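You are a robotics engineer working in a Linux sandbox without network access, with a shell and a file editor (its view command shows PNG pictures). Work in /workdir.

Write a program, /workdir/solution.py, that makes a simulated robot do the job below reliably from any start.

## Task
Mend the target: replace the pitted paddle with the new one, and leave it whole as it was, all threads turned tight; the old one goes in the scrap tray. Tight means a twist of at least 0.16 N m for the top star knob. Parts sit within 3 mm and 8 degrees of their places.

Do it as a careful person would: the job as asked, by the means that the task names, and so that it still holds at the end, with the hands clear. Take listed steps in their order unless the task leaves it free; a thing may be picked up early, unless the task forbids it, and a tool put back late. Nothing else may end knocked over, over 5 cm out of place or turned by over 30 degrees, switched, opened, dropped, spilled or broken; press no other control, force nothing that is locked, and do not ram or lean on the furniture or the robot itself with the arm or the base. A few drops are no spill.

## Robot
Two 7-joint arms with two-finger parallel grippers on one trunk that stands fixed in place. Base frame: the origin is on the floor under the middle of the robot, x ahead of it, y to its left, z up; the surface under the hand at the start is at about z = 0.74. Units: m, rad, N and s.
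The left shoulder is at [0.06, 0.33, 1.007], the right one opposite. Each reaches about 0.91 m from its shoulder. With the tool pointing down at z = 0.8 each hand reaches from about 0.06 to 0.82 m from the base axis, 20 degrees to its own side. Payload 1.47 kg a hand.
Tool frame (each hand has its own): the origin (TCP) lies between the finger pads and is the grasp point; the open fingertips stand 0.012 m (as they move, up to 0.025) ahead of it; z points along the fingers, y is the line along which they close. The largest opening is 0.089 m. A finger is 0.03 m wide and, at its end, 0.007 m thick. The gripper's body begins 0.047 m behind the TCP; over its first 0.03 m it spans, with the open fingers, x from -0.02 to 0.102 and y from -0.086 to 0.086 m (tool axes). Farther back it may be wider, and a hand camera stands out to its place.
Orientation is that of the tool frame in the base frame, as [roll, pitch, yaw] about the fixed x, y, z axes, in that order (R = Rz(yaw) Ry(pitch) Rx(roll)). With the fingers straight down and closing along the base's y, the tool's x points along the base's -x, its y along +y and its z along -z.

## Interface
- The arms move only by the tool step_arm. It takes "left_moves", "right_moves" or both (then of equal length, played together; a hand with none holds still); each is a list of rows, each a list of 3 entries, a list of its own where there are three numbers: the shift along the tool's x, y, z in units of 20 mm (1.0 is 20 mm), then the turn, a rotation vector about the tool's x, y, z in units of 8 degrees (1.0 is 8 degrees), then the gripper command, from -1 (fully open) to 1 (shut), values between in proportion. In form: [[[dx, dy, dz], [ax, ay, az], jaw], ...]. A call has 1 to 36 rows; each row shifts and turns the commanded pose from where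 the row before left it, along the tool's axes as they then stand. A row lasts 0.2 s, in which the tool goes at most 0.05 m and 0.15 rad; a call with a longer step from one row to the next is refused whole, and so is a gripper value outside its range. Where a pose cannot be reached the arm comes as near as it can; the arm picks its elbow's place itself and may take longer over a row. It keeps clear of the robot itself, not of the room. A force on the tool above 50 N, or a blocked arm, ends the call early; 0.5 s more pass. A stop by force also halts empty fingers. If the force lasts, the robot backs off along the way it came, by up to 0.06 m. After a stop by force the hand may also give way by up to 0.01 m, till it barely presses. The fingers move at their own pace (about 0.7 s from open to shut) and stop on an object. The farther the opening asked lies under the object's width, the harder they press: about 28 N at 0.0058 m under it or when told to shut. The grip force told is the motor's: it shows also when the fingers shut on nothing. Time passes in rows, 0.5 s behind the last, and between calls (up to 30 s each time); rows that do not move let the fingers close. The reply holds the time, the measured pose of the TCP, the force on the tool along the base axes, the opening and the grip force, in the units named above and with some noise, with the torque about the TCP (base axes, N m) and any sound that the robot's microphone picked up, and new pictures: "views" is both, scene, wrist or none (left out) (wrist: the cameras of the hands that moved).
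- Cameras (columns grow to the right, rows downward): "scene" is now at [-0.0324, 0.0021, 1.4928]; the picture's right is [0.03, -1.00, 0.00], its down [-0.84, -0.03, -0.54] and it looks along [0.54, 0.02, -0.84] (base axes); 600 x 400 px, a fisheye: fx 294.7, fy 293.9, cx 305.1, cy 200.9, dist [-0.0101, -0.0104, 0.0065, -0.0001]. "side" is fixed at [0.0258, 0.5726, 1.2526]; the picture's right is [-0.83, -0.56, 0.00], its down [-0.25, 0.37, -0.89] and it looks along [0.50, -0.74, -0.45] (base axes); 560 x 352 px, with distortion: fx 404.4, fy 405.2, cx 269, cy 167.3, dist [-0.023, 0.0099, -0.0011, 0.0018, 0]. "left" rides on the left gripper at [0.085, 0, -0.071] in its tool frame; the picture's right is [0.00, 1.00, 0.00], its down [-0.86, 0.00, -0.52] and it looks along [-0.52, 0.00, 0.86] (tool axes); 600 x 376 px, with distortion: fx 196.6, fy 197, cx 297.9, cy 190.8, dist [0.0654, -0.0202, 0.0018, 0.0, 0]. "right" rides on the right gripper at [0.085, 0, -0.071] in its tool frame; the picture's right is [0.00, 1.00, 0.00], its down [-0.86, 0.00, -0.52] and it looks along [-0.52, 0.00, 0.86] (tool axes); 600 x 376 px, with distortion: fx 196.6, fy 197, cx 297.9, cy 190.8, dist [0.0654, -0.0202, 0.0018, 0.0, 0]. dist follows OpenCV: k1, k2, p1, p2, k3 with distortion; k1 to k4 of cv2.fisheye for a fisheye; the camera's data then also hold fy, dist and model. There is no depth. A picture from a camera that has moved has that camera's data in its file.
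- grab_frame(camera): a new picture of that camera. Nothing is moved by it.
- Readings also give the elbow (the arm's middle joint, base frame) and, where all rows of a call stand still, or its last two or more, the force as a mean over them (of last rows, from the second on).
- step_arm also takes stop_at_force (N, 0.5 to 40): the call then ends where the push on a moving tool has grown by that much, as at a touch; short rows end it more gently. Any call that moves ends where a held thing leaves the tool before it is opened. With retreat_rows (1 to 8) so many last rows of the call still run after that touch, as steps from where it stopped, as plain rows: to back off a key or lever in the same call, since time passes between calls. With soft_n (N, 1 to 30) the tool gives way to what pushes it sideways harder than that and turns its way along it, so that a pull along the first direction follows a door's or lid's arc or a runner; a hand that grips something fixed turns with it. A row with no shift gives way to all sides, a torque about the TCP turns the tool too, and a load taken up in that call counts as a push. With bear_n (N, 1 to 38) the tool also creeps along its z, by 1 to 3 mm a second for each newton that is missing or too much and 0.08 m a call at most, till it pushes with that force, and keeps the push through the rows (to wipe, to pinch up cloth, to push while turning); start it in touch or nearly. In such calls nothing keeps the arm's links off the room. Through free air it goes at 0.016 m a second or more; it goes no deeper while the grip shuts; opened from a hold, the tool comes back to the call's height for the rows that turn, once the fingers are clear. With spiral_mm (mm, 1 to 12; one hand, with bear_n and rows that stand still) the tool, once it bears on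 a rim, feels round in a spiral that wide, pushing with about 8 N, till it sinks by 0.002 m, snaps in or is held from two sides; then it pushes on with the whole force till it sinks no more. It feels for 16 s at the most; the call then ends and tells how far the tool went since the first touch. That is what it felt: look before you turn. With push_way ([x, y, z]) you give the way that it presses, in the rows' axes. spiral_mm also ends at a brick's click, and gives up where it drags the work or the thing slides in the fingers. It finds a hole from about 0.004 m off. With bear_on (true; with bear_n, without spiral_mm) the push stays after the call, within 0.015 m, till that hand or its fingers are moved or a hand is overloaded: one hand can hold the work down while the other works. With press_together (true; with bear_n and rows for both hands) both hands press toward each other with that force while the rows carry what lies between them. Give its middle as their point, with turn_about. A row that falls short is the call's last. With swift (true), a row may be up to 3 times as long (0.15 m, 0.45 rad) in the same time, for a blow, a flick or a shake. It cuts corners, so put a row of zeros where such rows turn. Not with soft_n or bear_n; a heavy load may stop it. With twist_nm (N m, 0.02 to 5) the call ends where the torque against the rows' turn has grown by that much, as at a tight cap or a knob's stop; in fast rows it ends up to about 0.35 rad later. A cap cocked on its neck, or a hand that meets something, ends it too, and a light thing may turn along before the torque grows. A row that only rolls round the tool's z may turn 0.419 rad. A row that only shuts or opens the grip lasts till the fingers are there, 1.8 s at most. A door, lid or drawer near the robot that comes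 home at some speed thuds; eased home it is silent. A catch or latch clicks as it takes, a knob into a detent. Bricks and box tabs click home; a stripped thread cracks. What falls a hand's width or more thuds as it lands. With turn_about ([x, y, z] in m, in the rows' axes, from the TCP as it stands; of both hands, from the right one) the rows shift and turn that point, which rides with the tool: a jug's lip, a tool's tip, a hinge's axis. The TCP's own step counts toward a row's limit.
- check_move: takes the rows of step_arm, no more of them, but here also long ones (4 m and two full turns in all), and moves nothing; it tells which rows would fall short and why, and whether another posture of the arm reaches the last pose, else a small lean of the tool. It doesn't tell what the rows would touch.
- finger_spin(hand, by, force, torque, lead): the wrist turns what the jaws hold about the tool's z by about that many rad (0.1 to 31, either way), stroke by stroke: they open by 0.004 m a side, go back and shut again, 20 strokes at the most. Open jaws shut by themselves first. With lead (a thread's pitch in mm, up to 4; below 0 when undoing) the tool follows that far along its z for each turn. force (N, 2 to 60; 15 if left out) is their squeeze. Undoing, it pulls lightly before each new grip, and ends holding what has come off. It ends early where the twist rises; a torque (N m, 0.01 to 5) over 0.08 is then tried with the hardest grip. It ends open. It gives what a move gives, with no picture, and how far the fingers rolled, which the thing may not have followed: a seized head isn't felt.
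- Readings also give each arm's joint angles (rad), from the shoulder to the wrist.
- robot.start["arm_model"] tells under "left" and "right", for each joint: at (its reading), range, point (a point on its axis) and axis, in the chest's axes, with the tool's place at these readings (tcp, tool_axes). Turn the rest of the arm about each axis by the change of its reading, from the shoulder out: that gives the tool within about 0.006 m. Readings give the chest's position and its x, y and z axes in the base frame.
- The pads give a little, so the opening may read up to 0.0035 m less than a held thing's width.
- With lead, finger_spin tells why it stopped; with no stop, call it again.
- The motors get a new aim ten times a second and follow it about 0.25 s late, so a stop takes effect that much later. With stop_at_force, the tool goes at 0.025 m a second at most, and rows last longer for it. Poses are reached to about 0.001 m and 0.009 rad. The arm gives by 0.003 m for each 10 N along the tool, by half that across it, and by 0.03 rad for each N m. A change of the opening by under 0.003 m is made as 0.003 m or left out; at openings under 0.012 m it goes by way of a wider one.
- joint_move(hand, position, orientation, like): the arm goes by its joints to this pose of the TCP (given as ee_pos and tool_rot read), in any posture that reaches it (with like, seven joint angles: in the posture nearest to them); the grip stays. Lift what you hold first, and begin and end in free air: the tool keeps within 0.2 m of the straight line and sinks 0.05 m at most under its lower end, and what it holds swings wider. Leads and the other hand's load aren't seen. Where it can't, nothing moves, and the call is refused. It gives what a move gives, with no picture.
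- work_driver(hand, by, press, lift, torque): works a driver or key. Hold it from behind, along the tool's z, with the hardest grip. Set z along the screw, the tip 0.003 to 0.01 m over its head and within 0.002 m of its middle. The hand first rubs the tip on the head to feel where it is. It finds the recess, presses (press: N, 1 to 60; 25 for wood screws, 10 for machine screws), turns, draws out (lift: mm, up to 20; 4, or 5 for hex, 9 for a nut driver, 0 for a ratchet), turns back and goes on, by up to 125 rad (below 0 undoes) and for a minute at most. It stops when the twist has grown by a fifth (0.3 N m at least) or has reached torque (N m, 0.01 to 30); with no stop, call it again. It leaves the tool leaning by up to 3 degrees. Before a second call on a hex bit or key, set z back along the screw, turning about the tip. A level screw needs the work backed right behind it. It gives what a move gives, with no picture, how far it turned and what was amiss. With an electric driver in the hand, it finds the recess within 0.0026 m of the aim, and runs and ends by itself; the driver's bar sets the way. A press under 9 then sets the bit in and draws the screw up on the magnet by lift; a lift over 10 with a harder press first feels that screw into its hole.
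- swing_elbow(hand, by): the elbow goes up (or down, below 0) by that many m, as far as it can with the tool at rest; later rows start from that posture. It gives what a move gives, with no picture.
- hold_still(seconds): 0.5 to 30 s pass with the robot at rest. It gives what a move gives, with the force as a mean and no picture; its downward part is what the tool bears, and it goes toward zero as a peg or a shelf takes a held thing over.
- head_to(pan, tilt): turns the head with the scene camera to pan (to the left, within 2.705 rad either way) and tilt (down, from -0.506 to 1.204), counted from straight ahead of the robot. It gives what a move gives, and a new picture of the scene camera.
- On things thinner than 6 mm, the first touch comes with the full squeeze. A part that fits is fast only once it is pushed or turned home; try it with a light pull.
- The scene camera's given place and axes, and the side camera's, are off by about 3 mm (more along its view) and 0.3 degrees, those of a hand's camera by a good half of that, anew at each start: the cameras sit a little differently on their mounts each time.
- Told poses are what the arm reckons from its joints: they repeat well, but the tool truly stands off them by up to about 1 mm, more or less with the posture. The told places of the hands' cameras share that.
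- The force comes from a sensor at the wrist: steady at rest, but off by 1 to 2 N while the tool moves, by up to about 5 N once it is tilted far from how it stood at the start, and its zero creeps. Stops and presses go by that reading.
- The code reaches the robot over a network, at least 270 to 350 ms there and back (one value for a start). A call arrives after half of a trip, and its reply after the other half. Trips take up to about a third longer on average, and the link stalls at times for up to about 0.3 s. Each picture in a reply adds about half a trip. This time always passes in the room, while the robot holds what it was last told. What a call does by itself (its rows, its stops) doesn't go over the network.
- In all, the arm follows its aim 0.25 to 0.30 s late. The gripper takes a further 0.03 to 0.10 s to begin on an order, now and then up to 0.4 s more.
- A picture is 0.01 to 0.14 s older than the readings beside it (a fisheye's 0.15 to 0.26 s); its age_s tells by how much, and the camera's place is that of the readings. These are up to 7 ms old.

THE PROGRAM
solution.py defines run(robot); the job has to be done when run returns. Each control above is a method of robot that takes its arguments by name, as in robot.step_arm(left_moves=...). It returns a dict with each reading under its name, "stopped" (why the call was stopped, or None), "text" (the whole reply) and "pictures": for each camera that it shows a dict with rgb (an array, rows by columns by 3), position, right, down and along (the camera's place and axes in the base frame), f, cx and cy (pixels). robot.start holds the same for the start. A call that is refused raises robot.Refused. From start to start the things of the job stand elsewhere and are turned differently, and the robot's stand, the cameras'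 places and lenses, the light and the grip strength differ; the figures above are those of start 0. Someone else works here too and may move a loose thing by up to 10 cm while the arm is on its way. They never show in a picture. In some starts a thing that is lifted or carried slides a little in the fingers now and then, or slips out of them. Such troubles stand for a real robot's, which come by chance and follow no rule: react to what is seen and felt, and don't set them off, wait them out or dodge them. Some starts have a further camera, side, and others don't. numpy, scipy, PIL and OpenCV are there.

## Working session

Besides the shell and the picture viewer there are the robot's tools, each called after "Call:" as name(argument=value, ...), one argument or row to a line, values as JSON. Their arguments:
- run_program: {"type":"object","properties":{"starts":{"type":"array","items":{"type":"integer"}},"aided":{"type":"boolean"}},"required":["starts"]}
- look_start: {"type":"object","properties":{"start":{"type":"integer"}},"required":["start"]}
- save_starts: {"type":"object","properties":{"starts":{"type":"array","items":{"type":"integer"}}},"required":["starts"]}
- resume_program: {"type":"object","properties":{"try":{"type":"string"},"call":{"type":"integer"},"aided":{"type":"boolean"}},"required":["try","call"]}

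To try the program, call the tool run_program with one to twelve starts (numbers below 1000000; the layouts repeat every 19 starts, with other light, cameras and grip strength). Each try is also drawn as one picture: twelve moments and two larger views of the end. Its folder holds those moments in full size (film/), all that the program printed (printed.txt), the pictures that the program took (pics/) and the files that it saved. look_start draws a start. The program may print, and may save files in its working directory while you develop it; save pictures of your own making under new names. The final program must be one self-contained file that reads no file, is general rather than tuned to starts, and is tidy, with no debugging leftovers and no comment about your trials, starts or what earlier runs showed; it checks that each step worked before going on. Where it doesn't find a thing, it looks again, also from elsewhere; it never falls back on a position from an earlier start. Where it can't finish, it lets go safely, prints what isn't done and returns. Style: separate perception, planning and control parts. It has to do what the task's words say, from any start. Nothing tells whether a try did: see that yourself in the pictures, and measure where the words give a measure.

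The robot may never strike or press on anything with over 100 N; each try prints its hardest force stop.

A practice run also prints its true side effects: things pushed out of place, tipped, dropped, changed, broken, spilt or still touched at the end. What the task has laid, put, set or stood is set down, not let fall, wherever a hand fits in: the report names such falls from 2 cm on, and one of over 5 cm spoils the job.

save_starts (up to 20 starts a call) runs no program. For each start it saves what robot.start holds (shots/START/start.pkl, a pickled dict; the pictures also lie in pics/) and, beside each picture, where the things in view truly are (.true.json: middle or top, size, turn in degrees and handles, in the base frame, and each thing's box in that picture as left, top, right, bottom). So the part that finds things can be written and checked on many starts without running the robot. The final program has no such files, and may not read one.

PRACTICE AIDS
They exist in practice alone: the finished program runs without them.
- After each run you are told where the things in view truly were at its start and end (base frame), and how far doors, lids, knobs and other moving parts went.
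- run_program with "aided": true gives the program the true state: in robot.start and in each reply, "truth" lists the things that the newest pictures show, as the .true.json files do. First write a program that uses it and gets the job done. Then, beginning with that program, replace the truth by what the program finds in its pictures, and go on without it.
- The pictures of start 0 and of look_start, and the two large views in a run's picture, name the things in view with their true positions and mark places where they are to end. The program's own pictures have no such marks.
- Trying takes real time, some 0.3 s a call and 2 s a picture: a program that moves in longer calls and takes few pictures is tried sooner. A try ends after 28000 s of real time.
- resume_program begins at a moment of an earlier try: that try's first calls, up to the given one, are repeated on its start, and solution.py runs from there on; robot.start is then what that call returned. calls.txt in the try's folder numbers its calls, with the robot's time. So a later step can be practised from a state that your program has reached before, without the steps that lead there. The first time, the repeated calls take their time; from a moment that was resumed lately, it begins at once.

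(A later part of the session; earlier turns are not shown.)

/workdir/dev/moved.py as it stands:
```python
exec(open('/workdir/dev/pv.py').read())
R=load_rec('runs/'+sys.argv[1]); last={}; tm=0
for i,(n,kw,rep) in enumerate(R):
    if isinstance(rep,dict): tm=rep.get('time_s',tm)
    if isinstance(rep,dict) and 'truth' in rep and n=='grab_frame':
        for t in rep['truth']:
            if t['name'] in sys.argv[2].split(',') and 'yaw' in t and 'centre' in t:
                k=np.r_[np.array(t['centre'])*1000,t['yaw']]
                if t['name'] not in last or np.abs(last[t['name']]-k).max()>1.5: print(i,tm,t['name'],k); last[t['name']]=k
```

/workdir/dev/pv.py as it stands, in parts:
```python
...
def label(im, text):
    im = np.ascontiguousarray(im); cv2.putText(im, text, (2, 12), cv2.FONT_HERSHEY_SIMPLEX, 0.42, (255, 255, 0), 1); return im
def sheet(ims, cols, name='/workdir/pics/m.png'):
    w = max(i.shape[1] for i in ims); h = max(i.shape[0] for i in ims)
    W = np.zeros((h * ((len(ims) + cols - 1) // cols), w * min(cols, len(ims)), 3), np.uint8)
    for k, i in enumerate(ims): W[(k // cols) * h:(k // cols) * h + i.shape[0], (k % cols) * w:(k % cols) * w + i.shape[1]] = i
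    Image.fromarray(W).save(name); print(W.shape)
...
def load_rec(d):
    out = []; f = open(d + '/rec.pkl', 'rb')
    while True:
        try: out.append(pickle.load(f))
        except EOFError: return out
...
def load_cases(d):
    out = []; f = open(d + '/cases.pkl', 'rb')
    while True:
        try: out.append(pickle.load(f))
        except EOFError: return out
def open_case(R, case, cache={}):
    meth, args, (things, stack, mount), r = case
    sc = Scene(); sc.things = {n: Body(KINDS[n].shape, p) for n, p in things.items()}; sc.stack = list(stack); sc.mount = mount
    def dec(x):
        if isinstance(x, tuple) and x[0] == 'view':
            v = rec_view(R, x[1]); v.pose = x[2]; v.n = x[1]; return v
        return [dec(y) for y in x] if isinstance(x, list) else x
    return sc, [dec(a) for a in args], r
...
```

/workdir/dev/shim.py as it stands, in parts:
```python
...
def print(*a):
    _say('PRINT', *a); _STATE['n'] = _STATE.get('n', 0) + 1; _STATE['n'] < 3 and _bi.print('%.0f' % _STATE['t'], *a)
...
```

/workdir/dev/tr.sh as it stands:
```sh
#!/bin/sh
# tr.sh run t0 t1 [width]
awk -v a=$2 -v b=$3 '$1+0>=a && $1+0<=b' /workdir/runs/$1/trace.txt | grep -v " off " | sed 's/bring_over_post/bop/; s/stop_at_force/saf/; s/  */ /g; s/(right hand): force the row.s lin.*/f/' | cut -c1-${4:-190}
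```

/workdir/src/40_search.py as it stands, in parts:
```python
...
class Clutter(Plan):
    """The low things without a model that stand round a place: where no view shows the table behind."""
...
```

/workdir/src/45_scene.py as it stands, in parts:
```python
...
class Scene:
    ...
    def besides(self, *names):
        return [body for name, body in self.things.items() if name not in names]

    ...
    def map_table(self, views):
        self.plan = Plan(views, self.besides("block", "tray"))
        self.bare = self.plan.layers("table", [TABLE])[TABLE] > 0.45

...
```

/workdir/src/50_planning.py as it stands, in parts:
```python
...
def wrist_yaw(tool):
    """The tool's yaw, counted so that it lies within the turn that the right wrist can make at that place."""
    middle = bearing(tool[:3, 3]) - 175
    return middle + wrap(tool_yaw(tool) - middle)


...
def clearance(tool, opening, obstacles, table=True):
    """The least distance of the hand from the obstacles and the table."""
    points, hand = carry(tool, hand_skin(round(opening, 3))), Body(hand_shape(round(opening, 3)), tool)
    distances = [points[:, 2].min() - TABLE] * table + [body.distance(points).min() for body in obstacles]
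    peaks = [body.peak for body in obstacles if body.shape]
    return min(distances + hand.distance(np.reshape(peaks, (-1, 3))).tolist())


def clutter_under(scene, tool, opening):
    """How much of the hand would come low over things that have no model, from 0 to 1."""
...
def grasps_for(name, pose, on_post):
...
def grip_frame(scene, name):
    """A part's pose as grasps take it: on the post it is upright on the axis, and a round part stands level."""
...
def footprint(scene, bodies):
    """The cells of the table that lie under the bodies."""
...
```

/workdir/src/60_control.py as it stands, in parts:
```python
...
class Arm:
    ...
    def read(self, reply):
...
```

```bash
cd /workdir && cp solution.py fallback_v2.py; dev/tr.sh 024_start23 275 322 200; dev/tr.sh 024_start23 570 625 150; echo; dev/tr.sh 024_start17 335 375 200 | grep -v "sleeve 2 0.[0-5]"; echo; dev/tr.sh 024_start38 460 500 200 | grep -v "knob 2 0.[0-6]"
```

```text
 275.8 #113 close_on.reach_for.feel r 6 {'saf': 4} [ 0.3934 -0.1767 0.8677] F [-0.1, 0.0, 0.1] Tz 0.01 w 0.0388 
 277.2 #114 close_on.reach_for.grip r 1 [ 0.3942 -0.1766 0.8684] F [2.5, -0.4, 0.0] Tz 0.01 w 0.02 
 279.5 #115 rise.<genexpr>.feel r 19 {'saf': 5} [ 0.3942 -0.1768 0.8889] F [1.9, 0.9, -2.0] Tz 0.01 w 0.02 STOP 7 f
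 283.4 #116 rise.<genexpr>.feel r 15 {'saf': 9} [ 0.3938 -0.1764 0.9614] F [-0.4, 0.0, -1.2] Tz 0.0 w 0.02 
 284.8 #117 lift.go_above.travel r 3 [ 0.3935 -0.1767 0.9865] F [0.0, 0.0, -1.3] Tz 0.0 w 0.02 
 287.7 #118 scrap.go_above.travel r 6 [0.4024 0.0077 0.987 ] F [-0.3, 0.0, -1.4] Tz 0.0 w 0.02 
 287.7 refine stand 1 0.97 at [ 0.394 -0.177 0.74 ] err [-1.3 -0.5 0.3] yaw -94.3/-94 tilt 0.0/0
 287.7 grip_on pitted paddle change [ 0.9 0.3 0.7 0.9 -1.1 -0.6] share 0.94 at [0.403 0.01 0.956] err [-1.3 -0.3 -0.2] yaw 45.4/45 tilt 6.0/6
 287.7 refine tray 1 0.98 at [0.434 0.04 0.741] err [-1.1 0.5 0.5] yaw 90.0/-90 tilt 0.0/0
 290.3 #120 set_down.go_above.travel r 1 [0.4012 0.0092 0.9863] F [-0.2, -0.1, -0.8] Tz 0.01 w 0.02 
 292.2 #121 set_down.lower.move r 5 [0.402 0.0083 0.8447] F [-0.1, -0.3, -1.1] Tz 0.01 w 0.02 
 295.1 #122 set_down.lower.feel r 10 {'saf': 3} [0.4015 0.009 0.798 ] F [-0.1, -0.1, -0.7] Tz 0.0 w 0.02 
 296.6 #123 set_down.lower.feel r 10 {'saf': 2} [0.4013 0.0087 0.7959] F [-0.1, -0.3, -1.2] Tz 0.01 w 0.02 STOP 3 f
 296.6 PRINT Trying to put the pitted paddle in the scrap tray: the pitted paddle did not come down on a clear surface
 304.6 #124 rise.<genexpr>.feel r 36 {'saf': 6} [0.4011 0.0089 0.9752] F [-0.2, -0.3, -1.2] Tz 0.01 w 0.02 
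 305.9 #125 rise.<genexpr>.feel r 2 {'saf': 6} [0.401 0.0095 0.9853] F [-0.2, 0.0, -1.2] Tz 0.0 w 0.02 
 305.9 refine stand 1 0.98 at [ 0.393 -0.178 0.74 ] err [-1.5 -0.5 0.3] yaw -94.3/-94 tilt 0.0/0
 305.9 grip_on pitted paddle change [-1.3 0.1 0.4 1. -4.9 -1.9] share 0.86 at [0.402 0.011 0.954] err [-1.1 0.2 0.4] yaw 46.9/46 tilt 2.3/1
 305.9 refine tray 1 0.99 at [0.434 0.041 0.741] err [-1.1 0.7 0.8] yaw 90.0/-90 tilt 0.0/0
 307.8 #127 set_down.go_above.travel r 1 [0.4 0.0093 0.9855] F [-0.2, -0.5, -1.1] Tz 0.01 w 0.02 
 309.6 #128 set_down.lower.move r 5 [0.4004 0.0089 0.8442] F [0.2, -0.5, -1.2] Tz 0.02 w 0.02 
 312.6 #129 set_down.lower.feel r 10 {'saf': 3} [0.4 0.009 0.7966] F [0.2, -0.2, -1.1] Tz 0.02 w 0.02 
 314.4 #130 set_down.lower.feel r 10 {'saf': 2} [0.4 0.0085 0.7911] F [-0.2, -0.5, -1.3] Tz 0.01 w 0.02 STOP 5 f
 315.8 #131 leave.let_go.grip r 1 [0.4001 0.0086 0.7912] F [0.1, -0.4, -0.3] Tz 0.02 w 0.0384 
 317.4 #132 lower.leave.move r 3 [0.3903 0.002 0.8395] F [-0.1, -0.2, -0.3] Tz 0.0 w 0.0384 
 317.4 refine pitted paddle 1 0.92 at [0.404 0.012 0.759] err [-0.4 0.5 1.4] yaw 44.0/44 tilt 8.0/7
 320.2 #134 leave.go_above.travel r 6 [0.391 0.0019 0.9853] F [0.0, -0.2, -0.4] Tz 0.0 w 0.0384 
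 320.2 refine tray 1 0.98 at [0.433 0.041 0.741] err [-1.5 0.6 1.1] yaw 90.0/-90 tilt 0.0/0
 320.2 ===== put the pitted paddle in the scrap tray True
 320.2 grasp new paddle cost 0.2 open 0.038 [0. 0. 0.0223] yaw -223 room 0.0095
 579.7 #228 screw_on r 36 {'bear_n': 3, 'twist_nm': 0.1} [ 0.3948 -0.1767 0.9268] F [-0.1, 0.9, 3.1] Tz 0.03 w 0.0328 
 584.1 #229 screw_on.regrip_knob r 14 [ 0.3949 -0.1763 0.9258] F [1.2, -0.5, -0.1] Tz 0.03 w 0.0328 
 586.3 #230 screw_on r 36 {'bear_n': 3, 'twist_nm': 0.1} [ 0.3949 -0.1764 0.9257] F [0.7, 0.7, -0.1] Tz -0.02 w 0.0328 STOP 7 (right hand): the torque
 589.6 #231 screw_on.regrip_knob r 6 [ 0.3942 -0.1768 0.9258] F [-2.2, 1.8, 0.1] Tz 0.0 w 0.0328 
 592.3 #232 screw_on.tighten r 8 [ 0.3949 -0.1773 0.9258] F [0.1, 0.6, -0.4] Tz 0.0 w 0.0456 
 593.7 #233 screw_on.tighten.grip r 1 [ 0.3949 -0.1767 0.9259] F [1.6, 3.0, -0.5] Tz 0.09 w 0.0328 
 595.5 #234 screw_on.tighten r 4 [ 0.3949 -0.1767 0.9259] F [1.6, 3.0, -0.6] Tz 0.16 w 0.0328 
 597.2 #235 screw_on.tighten r 4 [ 0.3949 -0.1767 0.9258] F [1.5, 3.5, -0.6] Tz 0.15 w 0.0328 
 598.8 #236 screw_on.tighten r 4 [ 0.3949 -0.1768 0.9258] F [1.7, 3.5, -0.3] Tz 0.19 w 0.0328 
 600.5 #237 screw_on.tighten r 4 [ 0.3949 -0.1767 0.9258] F [1.8, 2.8, -0.6] Tz 0.19 w 0.0328 
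 602.1 #238 screw_on.tighten r 4 [ 0.3949 -0.1767 0.9258] F [2.1, 2.7, -0.4] Tz 0.22 w 0.0328 
 603.8 #239 screw_on.tighten r 4 [ 0.3949 -0.1768 0.9258] F [1.7, 2.8, -0.6] Tz 0.22 w 0.0328 
 605.4 #240 screw_on.tighten r 4 [ 0.3949 -0.1768 0.9258] F [2.4, 3.8, -0.4] Tz 0.24 w 0.0328 
 607.1 #241 screw_on.tighten r 4 [ 0.3949 -0.1768 0.9258] F [2.1, 3.8, -0.6] Tz 0.25 w 0.0328 
 608.9 #242 screw_on.tighten r 4 [ 0.3949 -0.1768 0.9258] F [0.4, 0.9, -0.3] Tz 0.24 w 0.0328 
 610.5 #243 screw_on.tighten r 4 [ 0.3948 -0.1768 0.9258] F [2.0, 2.5, -0.6] Tz 0.24 w 0.0328 
 612.2 #244 screw_on.tighten r 4 [ 0.3946 -0.1768 0.9259] F [1.4, 2.6, -0.4] Tz 0.4 w 0.0328 
 613.8 #245 screw_on.let_go.grip r 1 [ 0.3945 -0.177 0.9257] F [0.0, 0.1, -0.3] Tz 0.0 w 0.0512 
 615.5 #246 screw_on.go_above.travel r 4 [ 0.3943 -0.1773 0.9851] F [-0.2, 0.2, -0.5] Tz 0.01 w 0.0512 
 615.5 ===== screw the knob on tight True
 616.8 #247 circle_stand.view_from.travel r 2 [ 0.3934 -0.1768 0.985 ] F [0.2, 0.4, -0.5] Tz 0.0 w 0.0512 
 620.8 #249 circle_stand.view_from.travel r 13 [ 0.3938 -0.1771 0.9848] F [-0.1, 0.6, -0.5] Tz 0.0 w 0.0512 
 624.8 #251 circle_stand.view_from.travel r 13 [ 0.3936 -0.177 0.9844] F [-0.1, 0.0, -0.7] Tz 0.0 w 0.0512 
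 624.8 calibrate True [ 3.2686 -1.6803 -1.3044 0.0431 0.2198 0.0431] 
 624.8 ===== check the target True

 337.4 #151 close_on.go_above.travel r 6 [ 0.5696 -0.0321 0.9851] F [-0.1, 0.0, 0.0] Tz -0.01 w 0.0352 
 337.4 refine stand 1 0.98 at [ 0.472 -0.082 0.74 ] err [1. 1.2 0.4] yaw -70.3/-70 tilt 0.0/0
 337.4 refine upper sleeve 1 0.96 at [ 0.57 -0.033 0.751] err [ 2.2 -0.2 -0.3] yaw 2.5/-60 tilt 3.5/0
 337.4 grasp upper sleeve cost 0.0 open 0.036 [0. 0. 0.0223] yaw -27 room 0.0085
 340.3 #153 close_on.hover.move r 6 [ 0.5698 -0.0324 0.833 ] F [0.0, -0.3, -0.1] Tz 0.0 w 0.0352 
 340.3 refine upper sleeve 2 0.92 at [ 0.57 -0.033 0.75 ] err [ 1.8 -0.1 -1.2] yaw 3.8/-60 tilt 0.5/0
 340.3 refine upper sleeve 2 0.92 at [ 0.57 -0.033 0.75 ] err [ 1.9 -0.2 -1.4] yaw 1.6/-60 tilt 0.9/0
 340.3 refine upper sleeve 2 0.77 at [ 0.57 -0.034 0.749] err [ 1.6 -0.5 -1.9] yaw -21.1/-60 tilt 80.4/0
 340.3 refine upper sleeve 2 0.60 at [ 0.571 -0.033 0.748] err [ 3.3 0.2 -2.8] yaw -77.4/-60 tilt 97.8/0
 340.3 refine upper sleeve 2 0.71 at [ 0.57 -0.033 0.749] err [ 2.3 0.3 -2. ] yaw -41.6/-60 tilt 100.4/0
 340.3 refine upper sleeve 2 0.78 at [ 0.57 -0.034 0.748] err [ 2.3 -0.5 -3. ] yaw -25.4/-60 tilt 100.9/0
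 340.3 refine upper sleeve 2 0.91 at [ 0.57 -0.033 0.75 ] err [ 1.8 -0.1 -1.1] yaw 4.5/-60 tilt 0.7/0
 340.3 grasp upper sleeve clutter 0.0340 cost 0.4 open 0.036 [0. 0. 0.0223] yaw -176 room 0.0076
 347.9 #155 hover.go_above.travel r 24 [ 0.5697 -0.0327 0.9848] F [0.1, -0.1, 0.0] Tz 0.0 w 0.0352 
 349.9 #156 close_on.hover.move r 6 [ 0.5697 -0.0331 0.8119] F [-0.3, 0.0, 0.3] Tz -0.02 w 0.0352 
 352.6 #157 close_on.reach_for.feel r 9 {'saf': 4} [ 0.5694 -0.0333 0.7819] F [0.2, -0.7, -0.1] Tz 0.0 w 0.0352 STOP 9 f
 352.6 PRINT Trying to put back the sleeve: the fingers did not get hold of the upper sleeve
 353.7 #158 recover.grip r 1 [ 0.5695 -0.0331 0.7823] F [0.1, -0.4, -0.3] Tz -0.01 w 0.0352 
 361.8 #159 rise.<genexpr>.feel r 36 {'saf': 6} [ 0.5698 -0.0326 0.9605] F [0.0, -0.2, -0.4] Tz -0.01 w 0.0352 
 363.6 #160 rise.<genexpr>.feel r 5 {'saf': 6} [ 0.57 -0.0328 0.9854] F [-0.2, -0.1, 0.0] Tz -0.02 w 0.0352 
 368.6 #161 survey.view_from.travel r 20 [ 0.3208 -0.36 1.1016] F [0.4, -0.3, 0.0] Tz -0.01 w 0.0352 
 372.6 #163 survey.view_from.travel r 9 [ 0.3307 -0.0009 1.1012] F [-0.1, -0.6, -0.1] Tz -0.01 w 0.0352 

 461.1 #197 put_on.slide_on.feel r 1 {'saf': 3} [ 0.5451 -0.0894 0.9058] F [-0.2, 0.0, 0.4] Tz -0.01 w 0.02 STOP 1 f
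 461.1 refine stand 1 0.99 at [ 0.545 -0.089 0.74 ] err [-0.5 -1.4 0.2] yaw -110.1/-110 tilt 0.0/0
 463.0 #199 leave.let_go.grip r 1 [ 0.5451 -0.0895 0.9058] F [0.0, -0.3, 0.0] Tz -0.01 w 0.0383 
 464.6 #200 put_on.leave.move r 3 [ 0.5444 -0.0904 0.9561] F [-0.3, -0.3, 0.0] Tz -0.02 w 0.0383 
 466.9 #201 leave.go_above.travel r 3 [ 0.5454 -0.09 0.9837] F [-0.1, -0.3, 0.1] Tz -0.01 w 0.0383 
 466.9 refine yellow paddle 1 0.94 at [ 0.545 -0.089 0.885] err [-0.9 -2.2 1.4] yaw -110.5/-111 tilt 0.7/2
 466.9 ===== put back the yellow paddle True
 466.9 grasp knob cost 0.0 open 0.052 [0. 0. 0.0217] yaw -299 room 0.0125
 469.1 #203 close_on.go_above.travel r 3 [ 0.4339 -0.0363 0.9844] F [0.0, -0.3, -0.1] Tz 0.0 w 0.0513 
 469.1 refine stand 1 0.99 at [ 0.546 -0.09 0.74 ] err [-0.3 -1.8 0.3] yaw -110.1/-110 tilt 0.0/0
 469.1 refine knob 1 1.00 at [ 0.433 -0.037 0.753] err [ 0.3 -1.5 -0.8] yaw -88.4/-30 tilt 0.9/0
 469.1 grasp knob cost 0.0 open 0.052 [0. 0. 0.0217] yaw -313 room 0.0123
 471.8 #205 close_on.hover.move r 6 [ 0.4346 -0.0365 0.8345] F [-0.1, 0.1, 0.2] Tz -0.01 w 0.0513 
 471.8 refine knob 2 0.93 at [ 0.433 -0.036 0.753] err [ 0.4 -1.1 -0.6] yaw -89.5/-30 tilt 0.1/0
 471.8 grasp knob clutter 0.0460 cost 0.0 open 0.052 [0. 0. 0.0217] yaw -315 room 0.0125
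 474.0 #207 close_on.hover.move r 1 [ 0.4344 -0.0356 0.8151] F [-0.2, -0.4, 0.0] Tz -0.01 w 0.0513 
 476.5 #208 close_on.reach_for.feel r 8 {'saf': 4} [ 0.433 -0.0369 0.7739] F [-0.5, -0.2, 0.2] Tz -0.02 w 0.0513 
 478.0 #209 close_on.reach_for.grip r 1 [ 0.4333 -0.0364 0.7742] F [0.0, -0.2, 0.3] Tz -0.01 w 0.0 
 478.0 PRINT Trying to screw the knob on tight: the fingers did not get hold of the knob
 479.4 #210 recover.grip r 1 [ 0.433 -0.0367 0.7745] F [-0.1, -0.3, 0.2] Tz -0.01 w 0.0521 
 487.6 #211 rise.<genexpr>.feel r 36 {'saf': 6} [ 0.433 -0.0365 0.9545] F [-0.4, -0.1, -0.2] Tz -0.01 w 0.0521 
 489.7 #212 rise.<genexpr>.feel r 6 {'saf': 6} [ 0.4331 -0.0367 0.9843] F [-0.3, -0.5, -0.4] Tz -0.02 w 0.0521 
 497.8 #213 look_near.view_from.travel r 36 [ 0.4531 -0.0953 0.9847] F [-0.4, 0.0, 0.0] Tz -0.01 w 0.0521 
 499.7 #214 look_near.view_from.travel r 5 [ 0.4563 -0.1028 0.9848] F [-0.3, -0.4, 0.1] Tz -0.02 w 0.0521 
```

```bash
cd /workdir && python3 dev/moved.py 024_start17 'target leaflet,wooden peg block,mop box'; cat > /tmp/a.py <<'EOF'
exec(open('/workdir/dev/pv.py').read())
R=load_rec('runs/024_start17')
ims=[]
for i in (152,154,162,164):
    rep=R[i][2]; ims.append(label(np.array(rep['pictures']['right']['rgb']),str(i)))
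    print(i,[(t['centre'],t['yaw'],t['tilt']) for t in rep['truth'] if t['name']=='brass sleeve' and t['centre'][2]<0.78])
print(R[157][2]['text'][:900])
sheet(ims,2)
EOF
python3 /tmp/a.py; dev/tr.sh 024_start17 372 420 200 | grep -v "sleeve 2 0.[0-7]"
```

```text
4 4.6 mop box [ 395. -430.  748.  -86.]
4 4.6 wooden peg block [ 390. -270.  765.  -90.]
8 13.6 target leaflet [705. -70. 873. -86.]
166 379.2 target leaflet [707. -69. 873. -86.]
152 [([0.568, -0.033, 0.751], -60.0, 0)]
154 [([0.568, -0.033, 0.751], -60.0, 0)]
162 [([0.568, -0.033, 0.751], -60.0, 0)]
164 [([0.568, -0.033, 0.751], -60.0, 0)]
time_s: 352.6
left_ee_pos: [0.3799, 0.4796, 1.1195]
left_tool_rot: [3.14, 0.0, 3.138]
left_contact_force: [-0.3, 0.0, 0.5]
left_ft_torque: [-0.02, -0.05, 0.0]
left_grip_width: 0.0888
left_gripper_force: 0.1
left_joint angles: [0.895, -0.78, -0.817, 1.958, -0.552, 1.751, -3.005]
left_elbow: [-0.0231, 0.495, 1.2401]
right_ee_pos: [0.5694, -0.0333, 0.7819]
right_tool_rot: [3.14, -0.003, 0.078]
right_contact_force: [0.2, -0.7, -0.1]
right_ft_torque: [0.11, 0.02, 0.0]
right_grip_width: 0.0352
right_gripper_force: 0.0
right_joint angles: [0.274, 0.651, 0.297, 1.714, -0.251, 0.812, 0.607]
right_elbow: [0.2649, -0.256, 1.2101]
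right joints allow a turn about the tool's z of: [3.142, -4.014]
chest position: [0.0001, -0.0001, 1.0068]
chest axes: [[1.0, 0.0, 0.0], [0.0, 1.0, 0.0], [0.0, 0.0, 1.0]]
head pan, tilt: [0.096, 0.874]
stopped in row 9 (right hand): the force on the tool changed by as much
(752, 1200, 3)
 372.6 #163 survey.view_from.travel r 9 [ 0.3307 -0.0009 1.1012] F [-0.1, -0.6, -0.1] Tz -0.01 w 0.0352 
 379.2 #165 survey.view_from.travel r 22 [ 0.54 -0.0597 1.1002] F [0.0, -0.6, 0.0] Tz -0.01 w 0.0352 
 382.4 #167 survey.view_from.travel r 9 [ 0.5514 -0.4197 1.1014] F [0.0, -0.3, 0.2] Tz -0.01 w 0.0352 
 389.7 #169 look_near.view_from.travel r 24 [ 0.5829 -0.1016 0.9858] F [0.1, -0.6, 0.1] Tz -0.01 w 0.0352 
 391.8 #171 look_near.view_from.travel r 4 [0.5577 0.0351 0.9857] F [-0.1, -0.7, -0.5] Tz -0.01 w 0.0352 
 391.8 refine upper sleeve 2 0.93 at [ 0.569 -0.033 0.752] err [1.3 0.4 1.3] yaw 33.7/-60 tilt 1.4/0
 391.8 refine upper sleeve 2 0.92 at [ 0.569 -0.033 0.753] err [1.1 0.4 1.5] yaw 3.7/-60 tilt 1.3/0
 391.8 refine upper sleeve 2 0.91 at [ 0.569 -0.033 0.753] err [1.1 0.4 1.6] yaw 4.0/-60 tilt 1.2/0
 391.8 grasp upper sleeve cost 0.2 open 0.036 [0. 0. 0.0223] yaw -26 room 0.0100
 396.0 #173 close_on.go_above.travel r 5 [ 0.5696 -0.0326 0.9861] F [-0.2, -0.2, -0.4] Tz -0.01 w 0.0352 
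 396.0 refine stand 1 0.98 at [ 0.472 -0.082 0.74 ] err [1.1 1.3 0.4] yaw -70.4/-70 tilt 0.0/0
 396.0 refine upper sleeve 1 0.96 at [ 0.57 -0.033 0.752] err [ 2.1 -0. 1.3] yaw 33.9/-60 tilt 2.9/0
 396.0 grasp upper sleeve cost 0.1 open 0.036 [0. 0. 0.0223] yaw -26 room 0.0100
 398.9 #175 close_on.hover.move r 6 [ 0.5696 -0.0331 0.8351] F [-0.2, -0.2, 0.3] Tz 0.0 w 0.0352 
 398.9 refine upper sleeve 2 0.93 at [ 0.57 -0.033 0.749] err [ 2.2 0.1 -1.7] yaw 35.0/-60 tilt 1.8/0
 398.9 refine upper sleeve 2 0.92 at [ 0.57 -0.033 0.749] err [ 2.4 0. -2.3] yaw 5.3/-60 tilt 2.4/0
 398.9 refine upper sleeve 2 0.93 at [ 0.57 -0.033 0.749] err [ 2.3 0.1 -2. ] yaw 35.3/-60 tilt 2.2/0
 398.9 grasp upper sleeve clutter 0.0188 cost 0.1 open 0.036 [0. 0. 0.0223] yaw -25 room 0.0068
 401.9 #177 close_on.hover.move r 1 [ 0.5694 -0.0327 0.8121] F [-0.1, -0.2, -0.3] Tz 0.0 w 0.0352 
 404.3 #178 close_on.reach_for.feel r 8 {'saf': 4} [ 0.5698 -0.0338 0.7712] F [-0.1, -0.6, 0.2] Tz 0.0 w 0.0352 
 405.6 #179 close_on.reach_for.grip r 1 [ 0.57 -0.0338 0.7715] F [0.0, -0.6, 0.2] Tz 0.0 w 0.0177 
 407.4 #180 rise.<genexpr>.feel r 4 {'saf': 5} [ 0.5708 -0.0328 0.7919] F [-0.1, -0.2, -0.4] Tz -0.01 w 0.0177 
 409.7 #181 lift.go_above.travel r 7 [ 0.5711 -0.0332 0.9858] F [-0.1, -0.7, -0.6] Tz 0.0 w 0.0177 
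 411.8 #182 bop.go_above.travel r 5 [ 0.4714 -0.0823 0.9853] F [0.0, -0.8, -0.7] Tz -0.01 w 0.0177 
 411.8 refine stand 1 0.99 at [ 0.472 -0.082 0.74 ] err [0.8 1. 0.3] yaw -70.3/-70 tilt 0.0/0
 411.8 grip_on upper sleeve change [ 0.6 0.5 -1.1 -0. 1.3 0.1] share 0.86 at [ 0.47 -0.082 0.964] err [ 1.4 0.3 -0.7] yaw 76.0/-19 tilt 1.6/0
 411.8 refine stand 1 0.99 at [ 0.472 -0.082 0.74 ] err [0.8 1. 0.3] yaw -70.3/-70 tilt 0.0/0
 413.8 #184 put_on.slide_on.move r 2 [ 0.4718 -0.0824 0.9599] F [-0.4, -0.4, -0.1] Tz 0.0 w 0.0177 
 415.3 #185 put_on.slide_on.feel r 3 {'saf': 3} [ 0.4721 -0.0822 0.9492] F [-0.2, -0.3, -0.3] Tz 0.0 w 0.0177 
 419.5 #186 put_on.slide_on.feel r 15 {'saf': 3} [ 0.4729 -0.0818 0.8816] F [-0.1, -0.2, 0.7] Tz -0.01 w 0.0177 STOP 15 (right hand): force the row's li
 419.5 refine stand 1 0.97 at [ 0.472 -0.082 0.74 ] err [1.1 0.9 0.2] yaw -70.3/-70 tilt 0.0/0
```

View /workdir/pics/m.png

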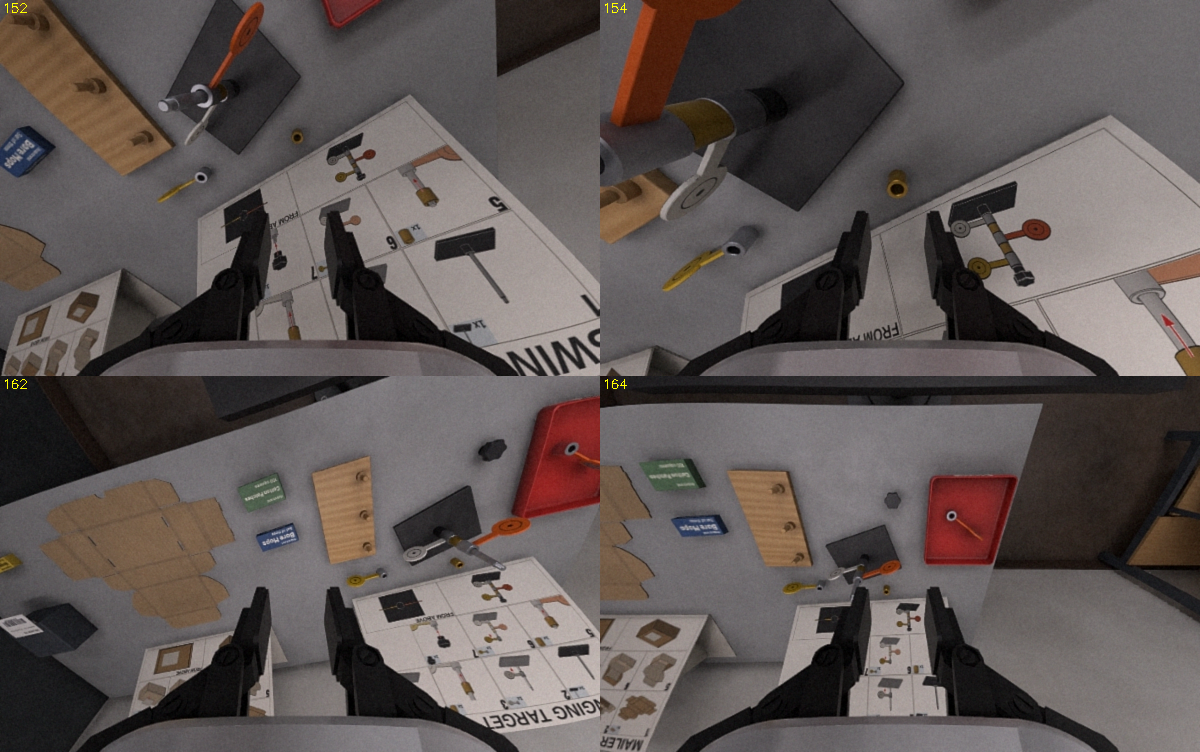

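```bash
cd /workdir && cat > dev/bare.py <<'EOF'
exec(open('/workdir/dev/pv.py').read())
ims=[]
for d in sys.argv[1:]:
    R=load_rec('runs/'+d); C=load_cases('runs/'+d)
    c=[c for c in C if c[0]=='refine' and c[1][0]=='block' and len(c[1][2])==4][-1] if any(c[1][0]=='block' for c in C) else None
    sc,(name,pose,views,*_),_=open_case(R,c)
    sc.map_table(views)
    im=np.zeros(sc.bare.shape+(3,),np.uint8); im[sc.bare]=(150,150,150)
    im[footprint(sc,sc.besides())]//=2; im[footprint(sc,sc.besides()),2]=200
    if hasattr(sc,'tall'): im[...,0]=np.maximum(im[...,0],np.clip(sc.tall.height*2500,0,255))
    T={t['name']:t for v in views for t in v.truth if 'centre' in t}
    for n,t in T.items():
        if 'leaflet' in n: print(d,n,t['centre'],t.get('size'),t.get('yaw'),t.get('tilt'),'tray',T['scrap tray']['centre'],'stand',T['target stand']['centre'])
    ims.append(label(im[::-1,::-1].copy(),d))
sheet(ims,4)
EOF
python3 dev/bare.py 024_start{17,5,2,7,8,15,22,23,32,38,55,27}
```

```text
024_start17 target leaflet [0.705, -0.07, 0.873] [0.42, 0.193, 0.265] -86.0 0 tray [0.385, 0.14, 0.755] stand [0.47, -0.083, 0.826]
024_start5 target leaflet [0.832, -0.134, 0.873] [0.42, 0.193, 0.265] -87.0 0 tray [0.485, 0.14, 0.755] stand [0.621, -0.07, 0.826]
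024_start2 target leaflet [0.678, -0.151, 0.873] [0.42, 0.193, 0.265] -100.0 0 tray [0.435, 0.14, 0.755] stand [0.454, -0.076, 0.826]
024_start7 target leaflet [0.659, -0.071, 0.873] [0.42, 0.193, 0.265] -104.0 0 tray [0.385, 0.14, 0.755] stand [0.372, -0.078, 0.826]
024_start8 target leaflet [0.804, -0.173, 0.873] [0.42, 0.193, 0.265] -84.0 0 tray [0.535, 0.09, 0.755] stand [0.478, -0.116, 0.826]
024_start15 target leaflet [0.833, -0.12, 0.873] [0.42, 0.193, 0.265] -84.0 0 tray [0.535, 0.09, 0.755] stand [0.581, -0.154, 0.826]
024_start22 target leaflet [0.697, -0.137, 0.873] [0.42, 0.193, 0.265] -91.0 0 tray [0.385, 0.14, 0.755] stand [0.478, -0.062, 0.826]
024_start23 target leaflet [0.769, -0.225, 0.873] [0.42, 0.193, 0.265] -92.0 0 tray [0.435, 0.04, 0.755] stand [0.395, -0.177, 0.826]
024_start32 target leaflet [0.901, -0.05, 0.873] [0.42, 0.193, 0.265] -90.0 0 tray [0.535, 0.14, 0.755] stand [0.467, -0.065, 0.826]
024_start38 target leaflet [0.77, -0.143, 0.873] [0.42, 0.193, 0.265] -90.0 0 tray [0.485, 0.14, 0.755] stand [0.546, -0.087, 0.826]
024_start55 target leaflet [0.705, -0.07, 0.873] [0.42, 0.193, 0.265] -86.0 0 tray [0.385, 0.14, 0.755] stand [0.47, -0.083, 0.826]
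024_start27 target leaflet [0.804, -0.173, 0.873] [0.42, 0.193, 0.265] -84.0 0 tray [0.535, 0.09, 0.755] stand [0.478, -0.116, 0.826]
(741, 1496, 3)
```

View /workdir/pics/m.png

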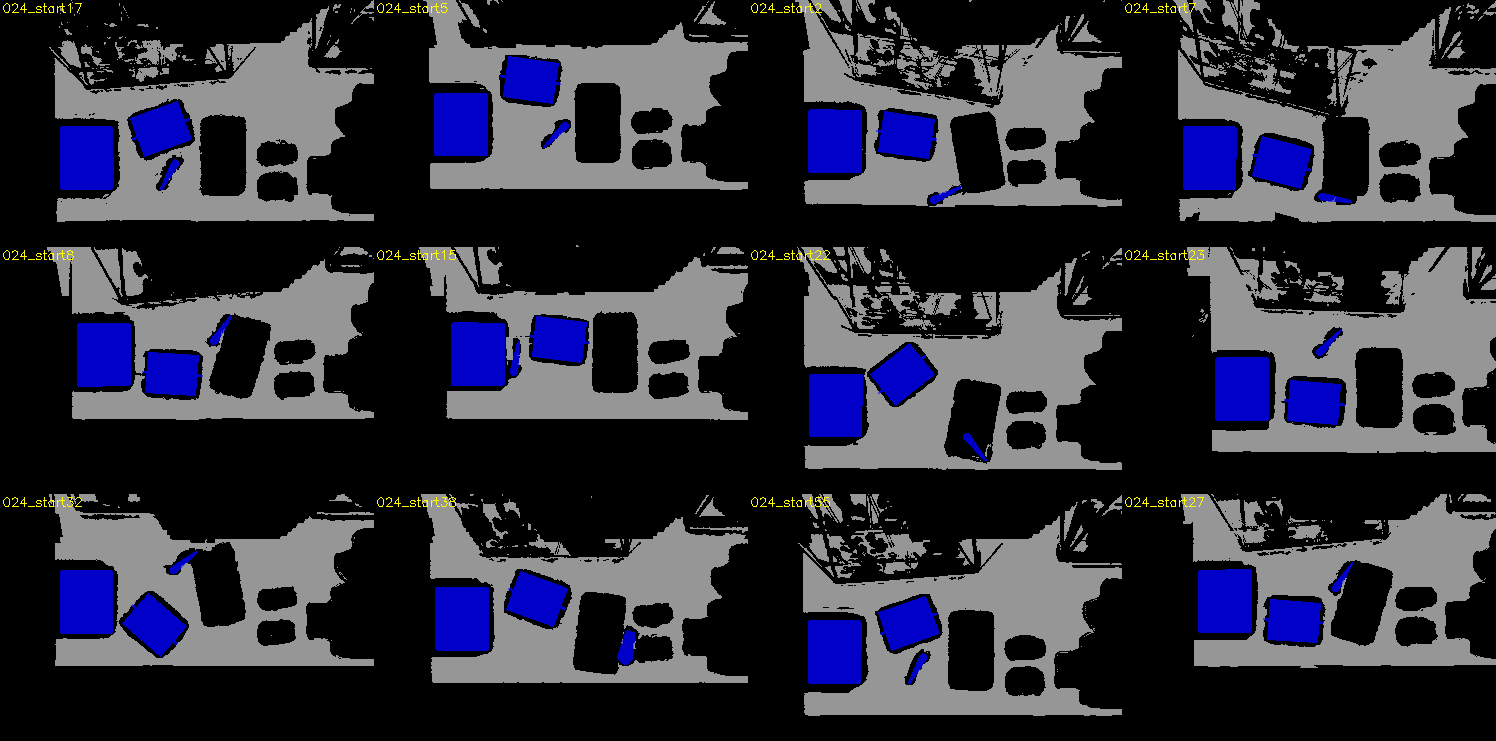

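```bash
cd /workdir && cat > /tmp/a.py <<'EOF'
exec(open('/workdir/dev/pv.py').read())
d='runs/024_start17'; R=load_rec(d); C=load_cases(d)
c=[c for c in C if c[0]=='refine' and c[1][0]=='block' and len(c[1][2])==4][-1]
s0,(name,pose,views0,*_),_=open_case(R,c); s0.map_table(views0)
c=[c for c in C if c[0]=='refine' and c[1][0]=='upper sleeve' and c[1][2][-1][1]==154][-1]
sc,(name,pose,views,*_),_=open_case(R,c); sc.plan,sc.bare=s0.plan,s0.bare
cl=Clutter(views,sc.besides(),sc.things[name].place)
P=grip_frame(sc,name)
for g in grasps_for(name,P,False):
    if g.cost==0:
        t=P@g.local; print('%.0f room %.4f under %.3f clutter %.4f'%(wrist_yaw(t),clearance(t,g.opening,sc.besides(name)),clutter_under(sc,t,g.opening),clearance(t,g.opening,[cl],False)))
EOF
python3 /tmp/a.py
```

```text
4 room -0.0023 under 0.005 clutter 0.0330
19 room -0.0035 under 0.052 clutter 0.0405
34 room -0.0038 under 0.117 clutter 0.0447
-311 room -0.0033 under 0.106 clutter 0.0388
-296 room 0.0076 under 0.136 clutter 0.0295
-281 room 0.0076 under 0.153 clutter 0.0212
-266 room 0.0076 under 0.139 clutter 0.0184
-251 room 0.0076 under 0.134 clutter 0.0186
-236 room 0.0076 under 0.121 clutter 0.0197
-221 room 0.0076 under 0.089 clutter 0.0180
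-206 room 0.0076 under 0.063 clutter 0.0189
-191 room 0.0076 under 0.048 clutter 0.0233
-176 room 0.0076 under 0.021 clutter 0.0330
-161 room 0.0076 under 0.073 clutter 0.0405
-146 room 0.0076 under 0.138 clutter 0.0447
-131 room 0.0076 under 0.128 clutter 0.0388
-116 room 0.0076 under 0.153 clutter 0.0295
-101 room 0.0076 under 0.163 clutter 0.0212
-86 room 0.0076 under 0.141 clutter 0.0184
-71 room 0.0076 under 0.124 clutter 0.0186
-56 room 0.0076 under 0.107 clutter 0.0197
-41 room 0.0076 under 0.073 clutter 0.0180
-26 room 0.0076 under 0.046 clutter 0.0189
-11 room 0.0012 under 0.028 clutter 0.0233
```

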